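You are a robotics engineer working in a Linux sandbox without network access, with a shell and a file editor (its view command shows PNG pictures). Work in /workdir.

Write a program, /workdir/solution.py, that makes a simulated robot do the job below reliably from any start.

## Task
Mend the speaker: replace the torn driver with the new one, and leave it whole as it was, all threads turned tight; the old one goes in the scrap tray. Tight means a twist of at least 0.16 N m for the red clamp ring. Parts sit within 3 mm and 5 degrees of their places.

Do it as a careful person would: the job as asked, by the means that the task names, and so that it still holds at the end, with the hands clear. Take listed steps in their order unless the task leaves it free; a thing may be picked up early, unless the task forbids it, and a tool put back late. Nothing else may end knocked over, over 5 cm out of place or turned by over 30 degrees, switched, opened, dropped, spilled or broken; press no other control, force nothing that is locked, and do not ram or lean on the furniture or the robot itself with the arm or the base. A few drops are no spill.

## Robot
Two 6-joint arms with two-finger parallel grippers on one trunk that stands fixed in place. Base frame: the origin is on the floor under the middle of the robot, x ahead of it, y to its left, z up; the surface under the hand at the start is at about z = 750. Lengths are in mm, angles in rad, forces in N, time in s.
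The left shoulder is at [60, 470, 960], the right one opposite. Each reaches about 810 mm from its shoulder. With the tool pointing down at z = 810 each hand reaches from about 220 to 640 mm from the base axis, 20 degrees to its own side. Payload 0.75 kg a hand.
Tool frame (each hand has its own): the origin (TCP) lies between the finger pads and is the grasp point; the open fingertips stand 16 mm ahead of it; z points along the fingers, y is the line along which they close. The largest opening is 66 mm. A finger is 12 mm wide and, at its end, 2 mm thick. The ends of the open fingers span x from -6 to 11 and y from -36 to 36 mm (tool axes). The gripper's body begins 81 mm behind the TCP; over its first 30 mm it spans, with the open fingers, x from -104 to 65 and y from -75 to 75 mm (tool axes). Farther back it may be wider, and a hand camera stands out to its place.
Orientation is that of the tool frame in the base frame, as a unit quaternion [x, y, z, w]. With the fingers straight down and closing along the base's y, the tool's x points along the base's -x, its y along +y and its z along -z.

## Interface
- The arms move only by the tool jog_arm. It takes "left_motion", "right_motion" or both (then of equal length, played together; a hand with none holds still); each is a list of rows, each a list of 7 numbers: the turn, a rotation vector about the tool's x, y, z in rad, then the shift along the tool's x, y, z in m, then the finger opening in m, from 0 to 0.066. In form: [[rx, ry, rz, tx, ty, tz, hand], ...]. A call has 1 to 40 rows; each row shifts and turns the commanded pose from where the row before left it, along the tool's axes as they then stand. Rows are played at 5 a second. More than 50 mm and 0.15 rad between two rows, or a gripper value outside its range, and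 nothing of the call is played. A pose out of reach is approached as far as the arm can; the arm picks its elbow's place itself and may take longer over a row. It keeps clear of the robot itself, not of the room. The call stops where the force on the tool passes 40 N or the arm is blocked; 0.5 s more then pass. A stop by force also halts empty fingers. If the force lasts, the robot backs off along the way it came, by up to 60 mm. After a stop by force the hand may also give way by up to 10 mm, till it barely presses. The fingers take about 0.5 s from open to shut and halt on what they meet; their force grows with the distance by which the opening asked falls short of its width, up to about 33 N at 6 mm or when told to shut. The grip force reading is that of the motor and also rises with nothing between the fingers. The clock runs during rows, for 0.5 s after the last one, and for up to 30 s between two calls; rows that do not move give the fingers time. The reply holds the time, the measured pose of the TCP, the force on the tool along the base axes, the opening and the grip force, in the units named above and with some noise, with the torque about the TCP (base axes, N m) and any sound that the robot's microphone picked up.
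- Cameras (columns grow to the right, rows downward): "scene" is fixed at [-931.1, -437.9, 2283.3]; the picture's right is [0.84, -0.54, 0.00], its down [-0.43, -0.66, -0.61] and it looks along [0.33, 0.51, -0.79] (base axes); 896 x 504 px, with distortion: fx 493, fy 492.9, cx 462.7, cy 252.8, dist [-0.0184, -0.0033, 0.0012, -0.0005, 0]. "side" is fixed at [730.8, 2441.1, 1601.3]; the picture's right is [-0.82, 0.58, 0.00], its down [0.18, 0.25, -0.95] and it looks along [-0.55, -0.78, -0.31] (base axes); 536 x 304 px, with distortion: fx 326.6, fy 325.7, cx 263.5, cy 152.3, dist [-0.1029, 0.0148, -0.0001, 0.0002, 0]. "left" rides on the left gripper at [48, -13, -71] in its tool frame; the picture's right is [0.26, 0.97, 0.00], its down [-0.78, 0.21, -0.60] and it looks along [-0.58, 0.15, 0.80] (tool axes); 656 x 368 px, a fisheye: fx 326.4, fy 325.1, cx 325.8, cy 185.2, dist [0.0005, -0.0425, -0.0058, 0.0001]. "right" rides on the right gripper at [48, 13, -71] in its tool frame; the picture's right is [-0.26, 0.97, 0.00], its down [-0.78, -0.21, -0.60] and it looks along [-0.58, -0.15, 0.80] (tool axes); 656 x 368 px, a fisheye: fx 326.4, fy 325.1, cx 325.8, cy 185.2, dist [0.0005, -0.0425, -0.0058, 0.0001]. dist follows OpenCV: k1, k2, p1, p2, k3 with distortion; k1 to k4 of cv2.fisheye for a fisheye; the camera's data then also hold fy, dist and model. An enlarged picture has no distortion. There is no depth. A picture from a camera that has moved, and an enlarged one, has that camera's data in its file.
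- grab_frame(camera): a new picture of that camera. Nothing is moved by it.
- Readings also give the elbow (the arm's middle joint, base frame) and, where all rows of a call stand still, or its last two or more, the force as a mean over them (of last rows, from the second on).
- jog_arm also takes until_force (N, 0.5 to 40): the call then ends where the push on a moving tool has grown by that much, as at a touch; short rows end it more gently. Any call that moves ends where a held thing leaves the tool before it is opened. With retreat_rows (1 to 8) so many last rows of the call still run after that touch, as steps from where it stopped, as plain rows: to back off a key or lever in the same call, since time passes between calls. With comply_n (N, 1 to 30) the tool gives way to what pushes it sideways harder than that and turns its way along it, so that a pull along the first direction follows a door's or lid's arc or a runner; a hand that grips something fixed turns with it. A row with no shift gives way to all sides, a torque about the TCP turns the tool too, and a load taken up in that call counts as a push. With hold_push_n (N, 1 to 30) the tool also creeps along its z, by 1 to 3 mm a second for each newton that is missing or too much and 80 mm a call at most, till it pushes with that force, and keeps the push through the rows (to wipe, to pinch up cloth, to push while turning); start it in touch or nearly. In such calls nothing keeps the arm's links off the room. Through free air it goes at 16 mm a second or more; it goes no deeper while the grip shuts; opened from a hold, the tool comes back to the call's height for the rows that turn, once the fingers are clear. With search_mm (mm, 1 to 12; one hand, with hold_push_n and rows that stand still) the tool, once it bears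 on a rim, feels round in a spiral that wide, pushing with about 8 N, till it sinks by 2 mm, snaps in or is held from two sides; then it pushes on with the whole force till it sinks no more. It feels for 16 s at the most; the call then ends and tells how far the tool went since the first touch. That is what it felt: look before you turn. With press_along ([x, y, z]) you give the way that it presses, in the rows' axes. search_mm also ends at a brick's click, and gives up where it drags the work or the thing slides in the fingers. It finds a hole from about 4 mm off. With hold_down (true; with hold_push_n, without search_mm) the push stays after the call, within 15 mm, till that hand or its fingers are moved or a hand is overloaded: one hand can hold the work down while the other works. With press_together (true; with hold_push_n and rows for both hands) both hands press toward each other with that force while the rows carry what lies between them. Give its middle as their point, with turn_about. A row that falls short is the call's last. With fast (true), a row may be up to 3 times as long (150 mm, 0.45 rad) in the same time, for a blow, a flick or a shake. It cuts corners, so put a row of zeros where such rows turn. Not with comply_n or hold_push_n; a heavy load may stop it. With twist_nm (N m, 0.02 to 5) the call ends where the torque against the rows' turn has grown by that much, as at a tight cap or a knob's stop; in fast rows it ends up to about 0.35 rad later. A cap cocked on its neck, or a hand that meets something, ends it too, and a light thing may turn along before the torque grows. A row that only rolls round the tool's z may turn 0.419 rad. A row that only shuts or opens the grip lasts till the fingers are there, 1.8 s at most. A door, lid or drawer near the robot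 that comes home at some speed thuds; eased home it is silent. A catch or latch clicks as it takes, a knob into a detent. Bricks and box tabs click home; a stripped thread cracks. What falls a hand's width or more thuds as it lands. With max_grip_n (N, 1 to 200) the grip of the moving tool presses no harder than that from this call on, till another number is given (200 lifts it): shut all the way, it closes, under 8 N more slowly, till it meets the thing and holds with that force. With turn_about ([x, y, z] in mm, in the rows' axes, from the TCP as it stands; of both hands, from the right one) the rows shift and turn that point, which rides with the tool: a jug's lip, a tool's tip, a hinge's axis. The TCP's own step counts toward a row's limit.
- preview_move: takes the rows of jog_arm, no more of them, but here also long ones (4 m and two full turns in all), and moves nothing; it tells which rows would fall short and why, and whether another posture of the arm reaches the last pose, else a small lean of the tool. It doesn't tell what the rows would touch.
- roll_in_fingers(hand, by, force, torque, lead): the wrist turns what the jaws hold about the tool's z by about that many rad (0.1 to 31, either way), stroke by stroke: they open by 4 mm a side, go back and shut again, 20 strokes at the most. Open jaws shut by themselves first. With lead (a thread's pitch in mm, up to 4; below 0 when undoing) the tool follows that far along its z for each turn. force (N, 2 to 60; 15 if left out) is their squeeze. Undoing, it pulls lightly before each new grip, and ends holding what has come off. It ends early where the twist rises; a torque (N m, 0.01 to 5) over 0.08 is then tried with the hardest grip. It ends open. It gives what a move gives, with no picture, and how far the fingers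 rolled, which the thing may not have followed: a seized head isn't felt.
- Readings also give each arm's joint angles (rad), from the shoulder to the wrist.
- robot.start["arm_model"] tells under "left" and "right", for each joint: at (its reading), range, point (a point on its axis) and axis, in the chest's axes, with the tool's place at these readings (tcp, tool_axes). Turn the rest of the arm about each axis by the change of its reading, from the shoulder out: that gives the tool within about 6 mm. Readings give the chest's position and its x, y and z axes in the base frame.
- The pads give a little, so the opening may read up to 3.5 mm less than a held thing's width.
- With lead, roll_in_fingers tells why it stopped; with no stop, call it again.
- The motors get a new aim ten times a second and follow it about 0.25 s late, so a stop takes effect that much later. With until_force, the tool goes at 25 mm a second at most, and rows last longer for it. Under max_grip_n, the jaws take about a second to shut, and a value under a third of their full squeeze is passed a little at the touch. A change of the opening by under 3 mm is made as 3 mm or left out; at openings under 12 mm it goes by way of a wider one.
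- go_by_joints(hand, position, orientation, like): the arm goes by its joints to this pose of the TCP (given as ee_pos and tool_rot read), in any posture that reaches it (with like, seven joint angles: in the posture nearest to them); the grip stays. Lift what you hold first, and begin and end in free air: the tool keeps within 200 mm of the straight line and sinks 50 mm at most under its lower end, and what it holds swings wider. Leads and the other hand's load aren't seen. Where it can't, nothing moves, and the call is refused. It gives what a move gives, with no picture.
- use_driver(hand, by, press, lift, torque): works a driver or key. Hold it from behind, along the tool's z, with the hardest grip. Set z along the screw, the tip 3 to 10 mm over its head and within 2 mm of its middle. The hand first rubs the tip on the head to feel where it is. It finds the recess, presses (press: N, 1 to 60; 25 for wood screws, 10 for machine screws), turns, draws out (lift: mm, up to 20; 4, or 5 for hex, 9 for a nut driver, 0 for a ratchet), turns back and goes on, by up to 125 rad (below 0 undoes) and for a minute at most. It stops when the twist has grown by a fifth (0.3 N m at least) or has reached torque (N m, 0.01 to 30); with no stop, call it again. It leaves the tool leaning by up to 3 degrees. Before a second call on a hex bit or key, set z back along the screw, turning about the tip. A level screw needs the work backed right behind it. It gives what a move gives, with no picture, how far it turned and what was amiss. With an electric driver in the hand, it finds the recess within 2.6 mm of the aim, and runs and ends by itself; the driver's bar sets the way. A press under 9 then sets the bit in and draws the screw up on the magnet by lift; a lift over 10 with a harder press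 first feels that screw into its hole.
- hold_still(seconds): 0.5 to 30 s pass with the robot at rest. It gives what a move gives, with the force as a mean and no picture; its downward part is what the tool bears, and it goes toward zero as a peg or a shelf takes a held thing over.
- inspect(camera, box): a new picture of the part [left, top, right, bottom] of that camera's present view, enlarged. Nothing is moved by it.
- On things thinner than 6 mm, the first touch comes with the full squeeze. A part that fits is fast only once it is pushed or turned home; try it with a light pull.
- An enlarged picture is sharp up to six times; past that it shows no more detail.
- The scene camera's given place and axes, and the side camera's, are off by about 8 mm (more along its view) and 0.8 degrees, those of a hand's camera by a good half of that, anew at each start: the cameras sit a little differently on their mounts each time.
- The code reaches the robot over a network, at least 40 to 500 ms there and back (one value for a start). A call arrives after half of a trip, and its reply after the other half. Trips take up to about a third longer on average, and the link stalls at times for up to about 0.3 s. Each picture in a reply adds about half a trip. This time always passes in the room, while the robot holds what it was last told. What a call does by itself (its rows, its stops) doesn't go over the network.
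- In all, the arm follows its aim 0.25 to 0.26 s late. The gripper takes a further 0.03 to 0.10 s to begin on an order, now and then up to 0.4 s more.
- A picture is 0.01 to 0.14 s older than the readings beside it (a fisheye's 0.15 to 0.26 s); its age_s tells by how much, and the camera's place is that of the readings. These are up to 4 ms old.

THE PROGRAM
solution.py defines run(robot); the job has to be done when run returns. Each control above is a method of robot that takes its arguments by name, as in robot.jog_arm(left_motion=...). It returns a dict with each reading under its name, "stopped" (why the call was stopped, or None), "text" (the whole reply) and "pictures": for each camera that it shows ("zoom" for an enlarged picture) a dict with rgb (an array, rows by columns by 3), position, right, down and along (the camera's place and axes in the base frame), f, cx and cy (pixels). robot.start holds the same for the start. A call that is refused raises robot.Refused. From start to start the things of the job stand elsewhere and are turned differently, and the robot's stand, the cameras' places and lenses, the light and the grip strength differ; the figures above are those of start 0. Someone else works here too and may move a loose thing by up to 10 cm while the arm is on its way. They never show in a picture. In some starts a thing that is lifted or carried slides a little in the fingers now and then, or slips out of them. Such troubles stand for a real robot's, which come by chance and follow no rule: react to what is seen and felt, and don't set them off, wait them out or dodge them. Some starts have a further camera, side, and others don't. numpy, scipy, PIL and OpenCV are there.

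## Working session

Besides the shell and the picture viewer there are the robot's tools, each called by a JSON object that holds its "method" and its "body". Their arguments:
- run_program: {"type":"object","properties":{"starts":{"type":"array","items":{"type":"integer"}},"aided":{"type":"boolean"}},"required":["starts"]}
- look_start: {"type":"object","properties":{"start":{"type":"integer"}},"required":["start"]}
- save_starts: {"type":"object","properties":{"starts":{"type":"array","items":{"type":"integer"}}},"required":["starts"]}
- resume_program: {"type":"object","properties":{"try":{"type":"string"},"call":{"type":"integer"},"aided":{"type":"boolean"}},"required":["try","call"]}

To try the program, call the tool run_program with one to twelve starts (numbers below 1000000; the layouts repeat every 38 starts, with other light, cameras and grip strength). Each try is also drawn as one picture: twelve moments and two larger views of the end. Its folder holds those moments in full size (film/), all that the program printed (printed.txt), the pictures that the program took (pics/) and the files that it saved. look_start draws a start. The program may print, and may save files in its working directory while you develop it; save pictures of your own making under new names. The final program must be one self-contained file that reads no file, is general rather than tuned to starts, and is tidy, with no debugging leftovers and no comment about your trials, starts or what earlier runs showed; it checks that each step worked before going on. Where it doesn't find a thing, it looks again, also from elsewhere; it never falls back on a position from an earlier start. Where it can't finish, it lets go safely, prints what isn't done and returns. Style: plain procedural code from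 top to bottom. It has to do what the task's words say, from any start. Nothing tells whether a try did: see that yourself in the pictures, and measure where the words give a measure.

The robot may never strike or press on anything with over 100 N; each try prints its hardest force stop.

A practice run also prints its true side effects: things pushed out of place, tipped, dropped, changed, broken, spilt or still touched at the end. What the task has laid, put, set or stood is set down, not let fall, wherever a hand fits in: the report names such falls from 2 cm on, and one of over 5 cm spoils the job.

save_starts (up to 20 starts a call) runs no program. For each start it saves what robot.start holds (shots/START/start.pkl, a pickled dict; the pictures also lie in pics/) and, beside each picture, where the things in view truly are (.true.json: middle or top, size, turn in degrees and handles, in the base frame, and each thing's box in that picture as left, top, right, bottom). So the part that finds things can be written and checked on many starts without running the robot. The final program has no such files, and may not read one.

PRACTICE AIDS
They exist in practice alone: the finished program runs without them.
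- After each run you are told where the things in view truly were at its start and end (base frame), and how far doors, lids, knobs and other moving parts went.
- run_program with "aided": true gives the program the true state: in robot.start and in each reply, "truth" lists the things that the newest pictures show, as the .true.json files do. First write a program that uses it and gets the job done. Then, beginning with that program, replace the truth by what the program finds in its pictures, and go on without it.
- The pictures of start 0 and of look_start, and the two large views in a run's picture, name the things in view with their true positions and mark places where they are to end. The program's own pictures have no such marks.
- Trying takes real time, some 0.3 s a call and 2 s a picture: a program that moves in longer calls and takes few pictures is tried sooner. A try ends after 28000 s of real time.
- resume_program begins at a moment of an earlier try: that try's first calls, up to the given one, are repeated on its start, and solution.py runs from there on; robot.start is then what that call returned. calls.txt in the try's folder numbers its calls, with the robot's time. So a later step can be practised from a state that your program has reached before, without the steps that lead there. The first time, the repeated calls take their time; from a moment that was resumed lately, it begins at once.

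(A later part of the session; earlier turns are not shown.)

{"method": "run_program", "body": {"starts": [28,36,37,0,2,3,4,5], "aided": true}}

```text
start 28: the program ran to its end; ended at 1646 s after 743 calls; force stops 0; side effects: none; picture: runs/037_start28/film.png
truly, at the start (base frame, mm): black speaker housing middle [412.0, 12.0, 777.0], turned -72.0 degrees; new driver middle [359.0, 176.0, 769.0], turned 60.0 degrees; grey speaker grille middle [412.0, 12.0, 800.0], turned -72.0 degrees; scrap top [418.0, -265.0, 761.0], turned -90.0 degrees; teal kit board middle [448.0, -55.0, 758.0], turned -90.0 degrees; scrap tray middle [418.0, -265.0, 768.0], turned -90.0 degrees
truly, at the end (base frame, mm): black speaker housing middle [413.0, 14.0, 777.0], turned -73.0 degrees; new driver middle [406.0, 34.0, 794.0], turned 82.0 degrees; grey speaker grille middle [413.0, 14.0, 800.0], turned -73.0 degrees; torn driver middle [419.0, -263.0, 773.0], turned -31.0 degrees; scrap top [418.0, -265.0, 761.0], turned -90.0 degrees; scrap tray middle [418.0, -265.0, 768.0], turned -90.0 degrees; teal kit board middle [448.0, -55.0, 758.0], turned -90.0 degrees; yellow cloth middle [704.0, 372.0, 772.0], its own corners [[594.0, 341.0, 751.0], [718.0, 336.0, 751.0], [748.0, 453.0, 751.0], [675.0, 318.0, 772.0]], 18% lying open
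#199 Once more: DROPPED the old driver
#254 Once more: the tray is not where it was
#325 Once more: DROPPED the new driver
#395 Once more: DROPPED the new driver
#425 Once more: the new driver slipped out of the fingers
#525 Once more: DROPPED the ring
#572 Once more: something lies where the ring was to stand
#743 The speaker is mended.

start 36: the program ran to its end; ended at 986 s after 431 calls; force stops 0; side effects: none; picture: runs/037_start36/film.png
truly, at the start (base frame, mm): black speaker housing middle [515.0, 106.0, 777.0], turned -109.0 degrees; new driver middle [348.0, 209.0, 769.0], turned -157.0 degrees; grey speaker grille middle [515.0, 106.0, 800.0], turned -109.0 degrees; scrap top [418.0, -215.0, 761.0], turned -90.0 degrees; teal kit board middle [448.0, -5.0, 758.0], turned -90.0 degrees; scrap tray middle [418.0, -215.0, 768.0], turned -90.0 degrees; leaflet middle [732.0, -5.0, 883.0], turned -89.0 degrees
truly, at the end (base frame, mm): black speaker housing middle [357.0, 60.0, 777.0], turned -92.0 degrees; new driver middle [358.0, 82.0, 794.0], turned -167.0 degrees; red clamp ring middle [555.0, 122.0, 766.0], turned -101.0 degrees; grey speaker grille middle [426.0, 149.0, 770.0], turned -91.0 degrees; torn driver middle [421.0, -213.0, 773.0], turned 165.0 degrees; scrap top [418.0, -215.0, 761.0], turned -90.0 degrees; scrap tray middle [418.0, -215.0, 768.0], turned -90.0 degrees; teal kit board middle [448.0, -5.0, 758.0], turned -90.0 degrees; yellow cloth middle [704.0, 422.0, 772.0], its own corners [[594.0, 391.0, 751.0], [717.0, 386.0, 751.0], [748.0, 503.0, 751.0], [675.0, 368.0, 772.0]], 18% lying open
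truly, parts that move: spares box lid flap turns from 90 (shut) to 0 (open) degrees: 0 at the start, 0 to 0 on the way, 0 at the end; spares box lid turns from 90 (shut) to 0 (open) degrees: -0 at the start, -0 to -0 on the way, -0 at the end
#109 Once more: DROPPED the grille
#176 Once more: DROPPED the ring
#197 Once more: DROPPED the ring
#222 Once more: DROPPED the old driver
#298 Once more: DROPPED the new driver
#337 Once more: the ring is not where it was
#370 Once more: no hand can take the ring as it lies
#377 Once more: no hand can take the ring as it lies
#384 Once more: no hand can take the ring as it lies
#391 Once more: no hand can take the ring as it lies
#398 Once more: no hand can take the ring as it lies
#405 Once more: no hand can take the ring as it lies
#412 Once more: no hand can take the ring as it lies
#419 Once more: no hand can take the ring as it lies
#426 Once more: no hand can take the ring as it lies
#426 Stopped: ten attempts have failed. Not done: screw the clamp ring tight, press the grille on, put the speaker back, clear the hands.

start 37: the program ran to its end; ended at 844 s after 300 calls; force stops 0; side effects: none; picture: runs/037_start37/film.png
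truly, at the start (base frame, mm): black speaker housing middle [449.0, 26.0, 777.0], turned -96.0 degrees; new driver middle [476.0, 163.0, 769.0], turned -149.0 degrees; grey speaker grille middle [449.0, 26.0, 800.0], turned -96.0 degrees; scrap top [404.0, -218.0, 761.0], turned -92.0 degrees; scrap tray middle [404.0, -218.0, 768.0], turned -92.0 degrees; teal kit board middle [440.0, -9.0, 758.0], turned -92.0 degrees
truly, at the end (base frame, mm): black speaker housing middle [360.0, 51.0, 777.0], turned -95.0 degrees; new driver middle [476.0, 163.0, 769.0], turned -149.0 degrees; red clamp ring middle [525.0, 239.0, 766.0], turned -43.0 degrees; grey speaker grille middle [358.0, 201.0, 770.0], turned -114.0 degrees; torn driver middle [421.0, 59.0, 769.0], turned -110.0 degrees; scrap top [404.0, -218.0, 761.0], turned -92.0 degrees; scrap tray middle [404.0, -218.0, 768.0], turned -92.0 degrees; teal kit board middle [440.0, -9.0, 758.0], turned -92.0 degrees; yellow cloth middle [704.0, 422.0, 772.0], its own corners [[594.0, 391.0, 751.0], [718.0, 385.0, 751.0], [748.0, 502.0, 751.0], [675.0, 368.0, 772.0]], 18% lying open
truly, parts that move: spares box lid flap turns from 90 (shut) to 0 (open) degrees: 0 at the start, 0 to 0 on the way, 0 at the end; spares box lid turns from 90 (shut) to 0 (open) degrees: -0 at the start, -0 to -0 on the way, -0 at the end
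#177 Once more: DROPPED the ring
#239 Once more: DROPPED the old driver
#295 Stopped: the old driver is nowhere to be seen. Not done: put the torn driver in the scrap tray, put the new driver in, screw the clamp ring tight, press the grille on, put the speaker back, clear the hands.

start 0: the program ran to its end; ended at 1268 s after 440 calls; force stops 0; side effects: none; picture: runs/037_start0/film.png
truly, at the start (base frame, mm): black speaker housing middle [356.0, 71.0, 777.0], turned -88.0 degrees; new driver middle [371.0, -64.0, 769.0], turned -63.0 degrees; grey speaker grille middle [356.0, 71.0, 800.0], turned -88.0 degrees; scrap top [418.0, -215.0, 761.0], turned -90.0 degrees; teal kit board middle [448.0, -5.0, 758.0], turned -90.0 degrees; scrap tray middle [418.0, -215.0, 768.0], turned -90.0 degrees
truly, at the end (base frame, mm): black speaker housing middle [363.0, 65.0, 777.0], turned -83.0 degrees; new driver middle [354.0, -50.0, 769.0], turned 31.0 degrees; red clamp ring middle [470.0, 72.0, 766.0], turned 137.0 degrees; grey speaker grille middle [527.0, 159.0, 770.0], turned -89.0 degrees; torn driver middle [419.0, -214.0, 773.0], turned 9.0 degrees; scrap top [418.0, -215.0, 761.0], turned -90.0 degrees; scrap tray middle [418.0, -215.0, 768.0], turned -90.0 degrees; teal kit board middle [448.0, -5.0, 758.0], turned -90.0 degrees; yellow cloth middle [704.0, 422.0, 772.0], its own corners [[594.0, 391.0, 751.0], [717.0, 386.0, 751.0], [748.0, 503.0, 751.0], [675.0, 368.0, 772.0]], 18% lying open
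#140 Once more: the ring slipped out of the fingers
#183 Once more: DROPPED the ring
#205 Once more: DROPPED the old driver
#249 Once more: the old driver is not where it was
#258 Once more: the old driver has moved
#304 Once more: the new driver slipped out of the fingers
#380 Once more: the new driver is not where it was
#435 Stopped: the new driver is nowhere to be seen. Not done: put the new driver in, screw the clamp ring tight, press the grille on, put the speaker back, clear the hands.

start 2: the program ran to its end; ended at 1806 s after 831 calls; force stops 0; side effects: none; picture: runs/037_start2/film.png
truly, at the start (base frame, mm): black speaker housing middle [510.0, 167.0, 777.0], turned -112.0 degrees; new driver middle [377.0, 69.0, 769.0], turned -83.0 degrees; grey speaker grille middle [510.0, 167.0, 800.0], turned -112.0 degrees; scrap top [419.0, -207.0, 761.0], turned -88.0 degrees; teal kit board middle [443.0, 4.0, 758.0], turned -88.0 degrees; scrap tray middle [419.0, -207.0, 768.0], turned -88.0 degrees; leaflet middle [727.0, -7.0, 883.0], turned -89.0 degrees
truly, at the end (base frame, mm): black speaker housing middle [336.0, -70.0, 777.0], turned -83.0 degrees; new driver middle [334.0, -48.0, 794.0], turned -96.0 degrees; red clamp ring middle [450.0, -52.0, 766.0], turned 77.0 degrees; grey speaker grille middle [530.0, -163.0, 770.0], turned -89.0 degrees; torn driver middle [421.0, -205.0, 773.0], turned -55.0 degrees; scrap top [422.0, -206.0, 761.0], turned -86.0 degrees; scrap tray middle [422.0, -206.0, 768.0], turned -86.0 degrees; teal kit board middle [443.0, 4.0, 758.0], turned -88.0 degrees; yellow cloth middle [704.0, 422.0, 772.0], its own corners [[594.0, 391.0, 751.0], [718.0, 385.0, 751.0], [748.0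, 502.0, 751.0], [675.0, 368.0, 772.0]], 18% lying open
#187 Once more: DROPPED the ring
#279 Once more: the ring is not where it was
#300 Once more: DROPPED the old driver
#339 Once more: the old driver is not where it was
#348 Once more: the old driver has moved
#369 Once more: the old driver slipped out of the fingers
#440 Once more: DROPPED the new driver
#549 Once more: the ring is not where it was
#586 Once more: the ring is not where it was
#622 Once more: the ring is not where it was
#659 Once more: the ring is not where it was
#696 Once more: the ring is not where it was
#732 Once more: the ring is not where it was
#768 Once more: the ring is not where it was
#804 Once more: the ring is not where it was
#814 Once more: the ring is not where it was
#826 Once more: the ring is not where it was
#826 Stopped: ten attempts have failed. Not done: screw the clamp ring tight, press the grille on, put the speaker back, clear the hands.

start 3: the program ran to its end; ended at 843 s after 310 calls; force stops 0; side effects: none; picture: runs/037_start3/film.png
truly, at the start (base frame, mm): black speaker housing middle [444.0, 24.0, 777.0], turned -120.0 degrees; new driver middle [394.0, 208.0, 769.0], turned -117.0 degrees; grey speaker grille middle [444.0, 24.0, 800.0], turned -120.0 degrees; scrap top [402.0, -221.0, 761.0], turned -90.0 degrees; teal kit board middle [433.0, -11.0, 758.0], turned -90.0 degrees; scrap tray middle [402.0, -221.0, 768.0], turned -90.0 degrees
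truly, at the end (base frame, mm): black speaker housing middle [345.0, 49.0, 777.0], turned -94.0 degrees; new driver middle [394.0, 208.0, 769.0], turned -117.0 degrees; red clamp ring middle [462.0, 85.0, 766.0], turned -107.0 degrees; grey speaker grille middle [516.0, -97.0, 770.0], turned -96.0 degrees; torn driver middle [437.0, 40.0, 769.0], turned -95.0 degrees; scrap top [402.0, -221.0, 761.0], turned -90.0 degrees; scrap tray middle [402.0, -221.0, 768.0], turned -90.0 degrees; teal kit board middle [433.0, -11.0, 758.0], turned -90.0 degrees; yellow cloth middle [704.0, 422.0, 772.0], its own corners [[594.0, 391.0, 751.0], [717.0, 386.0, 751.0], [748.0, 503.0, 751.0], [675.0, 368.0, 772.0]], 18% lying open
truly, parts that move: spares box lid flap turns from 90 (shut) to 0 (open) degrees: 0 at the start, 0 to 0 on the way, 0 at the end; spares box lid turns from 90 (shut) to 0 (open) degrees: -0 at the start, -0 to -0 on the way, -0 at the end
#184 Once more: DROPPED the ring
#228 Once more: DROPPED the ring
#249 Once more: DROPPED the old driver
#305 Stopped: the old driver is nowhere to be seen. Not done: put the torn driver in the scrap tray, put the new driver in, screw the clamp ring tight, press the grille on, put the speaker back, clear the hands.

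start 4: the program ran to its end; ended at 867 s after 320 calls; force stops 0; side effects: none; picture: runs/037_start4/film.png
truly, at the start (base frame, mm): black speaker housing middle [360.0, -32.0, 777.0], turned -134.0 degrees; new driver middle [318.0, 93.0, 769.0], turned -72.0 degrees; grey speaker grille middle [360.0, -32.0, 800.0], turned -134.0 degrees; scrap top [408.0, -219.0, 761.0], turned -90.0 degrees; teal kit board middle [438.0, -9.0, 758.0], turned -90.0 degrees; scrap tray middle [408.0, -219.0, 768.0], turned -90.0 degrees; leaflet middle [742.0, -4.0, 883.0], turned -89.0 degrees
truly, at the end (base frame, mm): black speaker housing middle [348.0, -62.0, 777.0], turned -91.0 degrees; new driver middle [438.0, 17.0, 769.0], turned -59.0 degrees; red clamp ring middle [456.0, -122.0, 766.0], turned -89.0 degrees; grey speaker grille middle [530.0, -151.0, 770.0], turned -91.0 degrees; torn driver middle [410.0, -217.0, 773.0], turned -130.0 degrees; scrap top [408.0, -219.0, 761.0], turned -90.0 degrees; scrap tray middle [408.0, -219.0, 768.0], turned -90.0 degrees; teal kit board middle [438.0, -9.0, 758.0], turned -90.0 degrees; yellow cloth middle [704.0, 422.0, 772.0], its own corners [[594.0, 391.0, 751.0], [718.0, 385.0, 751.0], [748.0, 502.0, 751.0], [675.0, 368.0, 772.0]], 18% lying open
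#194 Once more: DROPPED the old driver
#260 Once more: DROPPED the new driver
#315 Stopped: the new driver is nowhere to be seen. Not done: put the new driver in, screw the clamp ring tight, press the grille on, put the speaker back, clear the hands.

start 5: the program ran to its end; ended at 3398 s after 1069 calls; force stops 0; side effects: none; picture: runs/037_start5/film.png
truly, at the start (base frame, mm): black speaker housing middle [437.0, -46.0, 777.0], turned -64.0 degrees; new driver middle [472.0, 161.0, 769.0], turned 66.0 degrees; grey speaker grille middle [437.0, -46.0, 800.0], turned -64.0 degrees; scrap top [468.0, -265.0, 761.0], turned -90.0 degrees; scrap tray middle [468.0, -265.0, 768.0], turned -90.0 degrees; teal kit board middle [498.0, -55.0, 758.0], turned -90.0 degrees
truly, at the end (base frame, mm): black speaker housing middle [411.0, -112.0, 777.0], turned -75.0 degrees; new driver middle [405.0, -90.0, 794.0], turned 29.0 degrees; red clamp ring middle [405.0, -91.0, 800.0], turned 2.0 degrees; grey speaker grille middle [508.0, -86.0, 770.0], turned -74.0 degrees; torn driver middle [470.0, -264.0, 773.0], turned -155.0 degrees; scrap top [469.0, -265.0, 761.0], turned -90.0 degrees; scrap tray middle [469.0, -265.0, 768.0], turned -90.0 degrees; teal kit board middle [498.0, -55.0, 758.0], turned -90.0 degrees
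#202 Once more: DROPPED the old driver
#263 Once more: the new driver is not where it was
#270 Once more: the new driver has moved
#286 Once more: the new driver slipped out of the fingers
#309 Once more: DROPPED the new driver
#384 Once more: DROPPED the ring
#572 Once more: DROPPED the grille
#664 Once more: no hand can bring the grille to its place
#714 Once more: no hand can bring the grille to its place
#764 Once more: no hand can bring the grille to its place
#814 Once more: no hand can bring the grille to its place
#864 Once more: no hand can bring the grille to its place
#914 Once more: no hand can bring the grille to its place
#964 Once more: no hand can bring the grille to its place
#1014 Once more: no hand can bring the grille to its place
#1064 Once more: no hand can bring the grille to its place
#1064 Stopped: ten attempts have failed. Not done: press the grille on, put the speaker back, clear the hands.
```

```bash
cd /workdir; ls; wc -l src/*.py
```

```text
base.py
build.sh
cam.py
crop.py
dev.py
dtest.py
e1.py
e2.py
e3.py
ed.py
falldbg.py
fallset.py
falltest.py
fallview.py
fit1.py
fit2.py
fit3.py
fit4.py
fit5.py
fit6.py
hist.py
kin.py
last.sh
leads.py
lg.sh
maps.py
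mc.py
mont.py
off.py
old
pics
plan_test.py
rc.py
rel.py
runs
shots
solution.py
src
st.py
start0
tmp
view.py
vis.py
x1.py
x2.py
x3.py
x4.py
x5.py
x6.py
x7.py
x_common.py
y1.py
y10.py
y2.py
y3.py
y4.py
y5.py
y6.py
y7.py
y8.py
y9.py
  207 src/a_geom.py
  259 src/b_move.py
  238 src/c_vis.py
  479 src/d_find.py
  268 src/e_plan.py
  595 src/f_job.py
 2046 total
```

```bash
cd /workdir; cat src/a_geom.py src/b_move.py
```

```text
"""Mend the speaker: grille off, clamp ring off, driver swapped, ring tight, grille on.

Lengths are in mm, angles in rad; poses are 4 x 4 matrices in the base frame.
"""
from itertools import product

import cv2
import numpy as np
from scipy.spatial import ConvexHull
from scipy.spatial.transform import Rotation

HANDS = ("left", "right")
SIDE = {"left": 1, "right": -1}
OTHER = {"left": "right", "right": "left"}
UP = np.array([0.0, 0.0, 1.0])
MAT = 757.0      # height of the work mat
TRAVEL = 865.0   # from this height on an empty hand passes over everything on the mat

ROBOT = {}       # the robot and its newest readings
ARM = {}         # per hand: kinematics, calibration, last command, what it holds
PLACE = {}       # per standing thing: the pose of the middle of its top face


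class Mishap(Exception):
    """A step did not work out; it is tried anew after another look."""


# ---------------------------------------------------------------- geometry

def rot(v):
    return cv2.Rodrigues(np.asarray(v, float))[0]


def rotvec(R):
    return Rotation.from_matrix(R[:3, :3]).as_rotvec()


def frame(R=np.eye(3), t=(0, 0, 0)):
    T = np.eye(4)
    T[:3, :3], T[:3, 3] = R, t
    return T


def shift(x, y, z):
    return frame(t=(x, y, z))


def upright(x, y, z, yaw=0.0):
    return frame(rot([0, 0, yaw]), (x, y, z))


def inv(T):
    return frame(T[:3, :3].T, -T[:3, :3].T @ T[:3, 3])


def put(T, points):
    return np.asarray(points, float) @ T[:3, :3].T + T[:3, 3]


def nudge(x):
    return frame(rot(x[3:6]), x[:3])


def gap_between(A, B):
    """The shift and turn that lead from pose A to pose B, in A's axes."""
    D = inv(A) @ B
    return np.r_[D[:3, 3], rotvec(D)]


def yaw_of(T):
    return np.arctan2(T[1, 0], T[0, 0])


def tilt_of(T):
    return np.arccos(np.clip(T[2, 2], -1, 1))


def lies(T):
    """Whether a thing lies on its side or leans."""
    return tilt_of(T) > 0.17


def on_side(position, heading, tilt):
    return upright(*position, heading) @ frame(rot([0, tilt, 0]))


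def axis_heading(T):
    return np.arctan2(T[1, 2], T[0, 2])


def wrap(angle):
    return (angle + np.pi) % (2 * np.pi) - np.pi


def tool(position, heading, lean=0.0):
    """Fingers down, the camera looking toward heading; lean tips the fingers that way too."""
    return frame(rot([0, 0, heading]) @ np.diag([-1.0, 1, -1]) @ rot([0, -lean, 0]), position)


def raised(T, by):
    return shift(0, 0, by) @ T


def aloft(T):
    return raised(T, max(0.0, TRAVEL - T[2, 3]))


def level(T):
    return upright(*T[:3, 3], yaw_of(T))


def distance(A, B):
    return np.linalg.norm(A[:2, 3] - B[:2, 3])


def between(A, B, s):
    R = A[:3, :3] @ rot(s * rotvec(A[:3, :3].T @ B[:3, :3]))
    return frame(R, (1 - s) * A[:3, 3] + s * B[:3, 3])


# ---------------------------------------------------------------- kinematics

JOINTS = [0, 1, 3, 4, 5, 6]
SPAN, REACH = 606.0, 588.0   # from shoulder to wrist: with the arm straight, and at most in work
MOUNT = {"left": frame(rot([-0.544, -0.4183, 1.2641]), (48, -12.8, -70.7)),
         "right": frame(rot([-0.4484, -0.5822, 1.759]), (48, 12.8, -70.7))}


def square_up(R):
    U, _, Vt = np.linalg.svd(np.asarray(R, float))
    return U @ Vt


def forward(hand, q):
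    """The tool's pose and its Jacobian at these joint angles."""
    arm = ARM[hand]
    R, t = np.eye(3), np.zeros(3)
    points, axes = np.zeros((6, 3)), np.zeros((6, 3))
    for j in range(6):
        points[j], axes[j] = R @ arm["point"][j] + t, R @ arm["axis"][j]
        R = R @ rot(arm["axis"][j] * (q[j] - arm["at"][j]))
        t = points[j] - R @ arm["point"][j]
    T = frame(R, t) @ arm["tool"]
    return T, np.vstack([np.cross(axes, T[:3, 3] - points).T, axes.T])


def true_tool(hand, q, fault=None):
    """Where the tool really is at these motor angles, given the joints' offsets and sag."""
    fault = ARM[hand]["fault"] if fault is None else fault
    return forward(hand, q + fault[:6] + fault[6:12] * forward(hand, q)[1][2] / 500)


def true_camera(hand, q, fault=None):
    fault = ARM[hand]["fault"] if fault is None else fault
    return true_tool(hand, q, fault)[0] @ ARM[hand]["mount"] @ nudge(fault[12:])


def solve(hand, goal, q):
    """The motor angles near q that bring the tool nearest to goal, and by how much they miss it."""
    scale, damping, least = np.array([1, 1, 1, 200, 200, 200]), 4.0, np.inf
    low, high = ARM[hand]["range"].T
    for _ in range(40):
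        T, J = true_tool(hand, np.array(q))
        miss = scale * np.r_[goal[:3, 3] - T[:3, 3], rotvec(goal[:3, :3] @ T[:3, :3].T)]
        if np.linalg.norm(miss) < least:
            J = J * scale[:, None]
            best, least, normal, pull, damping = np.array(q), np.linalg.norm(miss), J.T @ J, J.T @ miss, max(4, damping / 3)
        else:
            damping *= 10
        if least < 0.01:
            break
        step = np.linalg.solve(normal + damping * np.eye(6), pull)
        q = np.clip(best + step * min(1, 0.4 / (np.abs(step).max() + 1e-9)), low + 0.03, high - 0.03)
    return best, least


def stretch(hand, goal):
    """How far the wrist is from the shoulder."""
    return np.linalg.norm(put(goal, [0, 0, -200]) - ARM[hand]["point"][1])


def bearing(hand, T):
    """The direction from the shoulder to a pose."""
    x, y = T[:2, 3] - ARM[hand]["point"][0, :2]
    return np.arctan2(y, x)


def easy(hand, goal):
    """Whether a pose lies well within reach, with the wrist bent and not wound up."""
    length = stretch(hand, goal)
    if not 240 < length < REACH:
        return False
    wrist = goal @ shift(0, 0, -200)
    slope = np.arcsin((wrist[2, 3] - ARM[hand]["point"][1, 2]) / length) - np.arccos(length / SPAN)
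    _, across, along = goal[:3, :3].T @ rot([0, 0, bearing(hand, wrist)]) @ rot([0, -slope, 0])
    hinge = np.cross([1, 0, 0], along)
    hinge /= np.linalg.norm(hinge) + 1e-9
    return 0.33 < np.arccos(along[0]) < 2.0 and hinge[1] > 0 and hinge @ across > -0.9


def posture(hand, goal):
    """The elbow-up, unflipped posture for a pose, or None if there is none."""
    radial = bearing(hand, goal @ shift(0, 0, -200))
    twist = wrap(np.arctan2(-goal[0, 1], goal[1, 1]) - radial)
    seed = [radial * ARM[hand]["axis"][0][2], 0.55, 1.2, 0, 1.3, SIDE[hand] * np.clip(twist, -2.9, 2.9)]
    q, miss = solve(hand, goal, seed)
    return q if miss < 0.1 and q[4] > 0.15 and abs(q[3]) < 2 else None


# ---------------------------------------------------------------- moving
# The joints are soft and stick. Each is commanded a little ahead of where it is to go.

PLAY = np.array([[-2, 3], [-46, -3], [-14, 3], [-4, 4], [-8, 3], [-4, 4]]) / 1000  # backward, forward
STIFFNESS = np.array([90, 200, 200, 12, 40, 11.0])                                # N m per rad
FINE = [0, 1, 4, 5]                                                               # waist, shoulder, wrist, roll


def read(reply):
    """Note a reply's readings."""
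    ROBOT["reply"] = reply
    ROBOT["heard"] += str(reply.get("heard", ""))
    for hand, arm in ARM.items():
        q = np.array(reply[hand + "_joint angles"])[JOINTS]
        T, J = forward(hand, q)
        miss = np.array(reply[hand + "_ee_pos"]) - T[:3, 3]
        arm["q"] = q + J[:3].T @ np.linalg.solve(J[:3] @ J[:3].T + 150.0 ** 2 * np.eye(3), miss)
        arm["width"] = reply[hand + "_finger_gap"]
    return reply


def latched():
    """Whether the grille was last heard snapping on rather than popping off."""
    return ROBOT["heard"].rfind("snap") >= ROBOT["heard"].rfind("pop")


def set_up(robot):
    start = robot.start
    for store in (ROBOT, ARM, PLACE):
        store.clear()
    ROBOT.update(robot=robot, lens={hand: start["pictures"][hand] for hand in HANDS}, sightings=[],
                 heard="", threaded=True, undone=0.0, fallen=set(), bare=np.ones(CELLS.shape[:2], bool))
    chest = np.array([0, 0, start["chest position"][2]])
    for hand in HANDS:
        model = start["arm_model"][hand]
        axis = np.array(model["axis"])[JOINTS]
        ARM[hand] = {"at": np.array(model["at"])[JOINTS], "range": np.array(model["range"])[JOINTS],
                     "point": np.array(model["point"])[JOINTS] + chest,
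                     "axis": axis / np.linalg.norm(axis, axis=1)[:, None],
                     "tool": frame(square_up(model["tool_axes"]).T, model["tcp"] + chest),
                     "fault": np.zeros(18), "mount": MOUNT[hand], "play": PLAY.copy(),
                     "opening": 66.0, "grips": None, "holds": None, "grasp": None,
                     "parked": False, "anchored": False}
    read(start)
    for arm in ARM.values():
        arm["order"] = arm["q"] + PLAY.mean(1)


def where(hand):
    return true_tool(hand, ARM[hand]["q"])[0]


def play(hand, orders, **options):
    """Play a list of commanded joint angles."""
    arm, todo = ARM[hand], [ARM[hand]["order"]]
    arm["parked"] = False
    for order in orders:
        step = gap_between(forward(hand, todo[-1])[0], forward(hand, order)[0])
        turn = 0.4 if (order[:5] == todo[-1][:5]).all() else 0.14
        count = int(max(np.linalg.norm(step[:3]) / 45, np.linalg.norm(step[3:]) / turn)) + 1
        todo += list(np.linspace(todo[-1], order, count + 1)[1:])
    for first in range(0, len(todo) - 1, 40):
        poses = [forward(hand, order)[0] for order in todo[first:first + 41]]
        steps = [gap_between(a, b) for a, b in zip(poses, poses[1:])]
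        rows = [[*step[3:].tolist(), *(step[:3] / 1000).tolist(), arm["opening"] / 1000] for step in steps]
        reply = read(ROBOT["robot"].jog_arm(**{hand + "_motion": rows}, **options))
        arm["order"] = todo[first + len(rows)]
        if reply["stopped"]:   # each arm's command is then its pose at the stop, with its sag made up for
            for each in ARM.values():
                each.update(order=each["q"] + each["play"].mean(1), anchored=False)
            arm["order"][5] -= forward(hand, arm["q"])[1][3:, 5] @ reply[hand + "_torque"] / STIFFNESS[5]
        if arm["grips"] and arm["width"] < WIDTH[arm["grips"]] - 5:
            name, arm["grips"] = arm["grips"], None
            raise Mishap("the %s slipped out of the fingers" % name)
        if reply["stopped"]:
            break
    return reply


def follow(hand, path, free=True):
    """Make the joints follow a path in spite of their friction; in free air, learn that friction."""
    arm = ARM[hand]
    low, high = arm["play"].T
    orders, way, rest = [], np.zeros(6), path[0]
    for q in path[1:]:
        moving = np.abs(q - rest) > 0.0005
        way, rest = np.where(moving, np.sign(q - rest), way), np.where(moving, q, rest)
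        lead = (low + high) / 2 + way * (high - low) / 2
        orders += [rest + lead] if orders else [path[0] + lead, rest + lead]
    if play(hand, orders + orders[-1:])["stopped"]:
        raise Mishap("the %s hand ran into something" % hand)
    for j in np.flatnonzero(way) if free else ():
        end = int(way[j] > 0)
        change = 0.5 * np.clip(rest[j] - arm["q"][j], -0.015, 0.015)
        arm["play"][j, end] += change
        if arm["play"][j, 1] - arm["play"][j, 0] < 0.5 * np.ptp(PLAY[j]):
            arm["play"][j, 1 - end] += change
    arm["play"] = np.clip(arm["play"], PLAY - 0.03, PLAY + 0.03)


def move(hand, *goals, step=20.0, free=True):
    """Go along straight lines through these poses."""
    path, T = [ARM[hand]["q"]], where(hand)
    for goal in goals:
        gap = gap_between(T, goal)
        count = int(max(np.linalg.norm(gap[:3]) / step, np.linalg.norm(gap[3:]) / 0.09)) + 1
        for k in range(1, count + 1):
            path.append(solve(hand, between(T, goal, k / count), path[-1])[0])
        T = goal
    follow(hand, path, free)


def steer(hand, q, goal, joints):
    """The angles at which the tool has goal's position and turn about its z, if only these joints move."""
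    q = q.copy()
    for _ in range(3):
        T, J = true_tool(hand, q)
        miss = np.r_[goal[:3, 3] - T[:3, 3], 100 * gap_between(T, goal)[5]]
        J = np.vstack([J[:3], 100 * T[:3, 2] @ J[3:]])[:, joints]
        q[joints] += np.linalg.solve(J.T @ J + 20 ** 2 * np.eye(len(joints)), J.T @ miss)
    return q


def short_way(hand, q, goal, step=2.5):
    """A straight path that leaves out the elbow, whose jerks are too coarse for fine work."""
    start = true_tool(hand, q)[0]
    count = int(np.linalg.norm(goal[:3, 3] - start[:3, 3]) / step) + 1
    return list(np.linspace(q, steer(hand, q, goal, FINE), count + 1))


def creep(hand, goal, free=False):
    follow(hand, short_way(hand, ARM[hand]["q"], goal), free)


def settle(hand, goal, within, height=2.5):
    """Correct a hand in free air until it is this close to the goal sideways, and in height."""
    for rounds in range(6):
        T = where(hand)
        above, turn = T[2, 3] - goal[2, 3], np.abs(gap_between(T, goal)[3:])
        if above > 8 and rounds:
            raise Mishap("the hand came down on something")
        if turn[:2].max() > 0.03:
            move(hand, goal, step=5)
        elif distance(T, goal) > within or abs(above) > height or turn[2] > 0.01:
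            creep(hand, raised(goal, above) if abs(above) < height else goal, free=True)
        else:
            break


def shoulder_to(hand, q, z):
    """The angles at which the tool is at this height, if only the shoulder moves."""
    q = q.copy()
    for _ in range(3):
        T, J = true_tool(hand, q)
        q[1] += (z - T[2, 3]) / J[2, 1]
    return q


def thread_through(hand, gate, depth):
    """Pass exactly through a pose, by the shoulder alone once the other joints are set, and go on straight down."""
    arm, z = ARM[hand], gate[2, 3]
    q = solve(hand, gate, arm["q"])[0]
    move(hand, true_tool(hand, shoulder_to(hand, q, z + 7))[0], step=5)
    for _ in range(8):
        miss = gap_between(true_tool(hand, shoulder_to(hand, arm["q"], z))[0], gate)
        if np.hypot(*miss[:2]) < 0.5 and abs(miss[5]) < 0.006:
            break
        q = steer(hand, arm["q"], gate, FINE)
        q[1] = arm["q"][1] if where(hand)[2, 3] > z + 3.5 else shoulder_to(hand, q, z + 7)[1]
        follow(hand, [arm["q"], q])
    arc = list(np.linspace(arm["q"], shoulder_to(hand, arm["q"], z - 3), 6))
    follow(hand, arc[:-1] + short_way(hand, arc[-1], raised(gate, -depth)), free=False)


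def anchor(hand):
    """Rows are steps from the robot's commanded pose; after the start or a stop, set that to a known one."""
    arm = ARM[hand]
    order = arm["q"] + PLAY.mean(1)
    T = forward(hand, order)[0]
    try:
        read(ROBOT["robot"].go_by_joints(hand=hand, position=T[:3, 3].tolist(),
                                         orientation=Rotation.from_matrix(T[:3, :3]).as_quat().tolist(),
                                         like=list(ROBOT["reply"][hand + "_joint angles"])))
    except ROBOT["robot"].Refused:
        return
    arm.update(order=order, play=PLAY.copy(), anchored=True)


def swing(hand, goal):
    """Go to a pose joint by joint, through free air."""
    start, end = ARM[hand]["q"], posture(hand, goal)
    if end is None:
        raise Mishap("a pose is out of the %s hand's reach" % hand)
    count = 2
    while True:
        path = list(np.linspace(start, end, count))
        poses = [forward(hand, q)[0] for q in path]
        steps = np.array([gap_between(a, b) for a, b in zip(poses, poses[1:])])
        excess = np.linalg.norm(steps.reshape(-1, 2, 3) / [[25], [0.12]], axis=2).max()
        if excess <= 1:
            return follow(hand, path)
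        count = int(count * excess) + 1


def travel(hand, goal):
    """Take an empty hand up, over and down to a pose."""
    if where(hand)[2, 3] < TRAVEL - 10:
        move(hand, aloft(where(hand)), step=12)
    if not ARM[hand]["anchored"]:
        anchor(hand)
    swing(hand, aloft(goal))
    if goal[2, 3] < TRAVEL:
        move(hand, goal, step=12)


def park(hand):
    if not ARM[hand]["parked"]:
        travel(hand, tool((340, SIDE[hand] * 330, 960), -SIDE[hand] * 0.4))
        ARM[hand]["parked"] = True


def relax(hand):
    """Command the middle of each joint's play: the hand stays put and bears on nothing."""
    arm = ARM[hand]
    order = arm["q"] + arm["play"].mean(1)
    return play(hand, [(arm["order"] + order) / 2, order])


def bear_down(hand, force):
    """Press straight down on what the hand touches."""
    arm = ARM[hand]
    J = forward(hand, arm["q"])[1]
    way = np.sign(np.linalg.solve(J, [0, 0, -1, 0, 0, 0])) * [0, 1, 0, 0, 0, 0]
    order = arm["q"] + arm["play"].mean(1) + way * np.ptp(arm["play"], axis=1) / 2 - force * J[2] / 1000 / STIFFNESS
    return play(hand, list(np.linspace(arm["order"], order, 5)[1:]) + [order])


def grip(hand, opening):
    ARM[hand].update(opening=float(opening), grips=None)
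    play(hand, [ARM[hand]["order"]])
    return ARM[hand]["width"]


def roll(hand, angle, step, **options):
    """Roll the wrist alone to this angle; above 0 lies anticlockwise, seen from above."""
    arm = ARM[hand]
    order = np.r_[arm["order"][:5], angle * roll_sense(hand)]
    count = int(abs(order[5] - arm["order"][5]) / step) + 1
    return play(hand, list(np.linspace(arm["order"], order, count + 1)[1:]) + [order], **options)


def roll_sense(hand):
    return np.sign(forward(hand, ARM[hand]["q"])[1][5, 5])


def rolled(hand):
    return ARM[hand]["q"][5] * roll_sense(hand)
```

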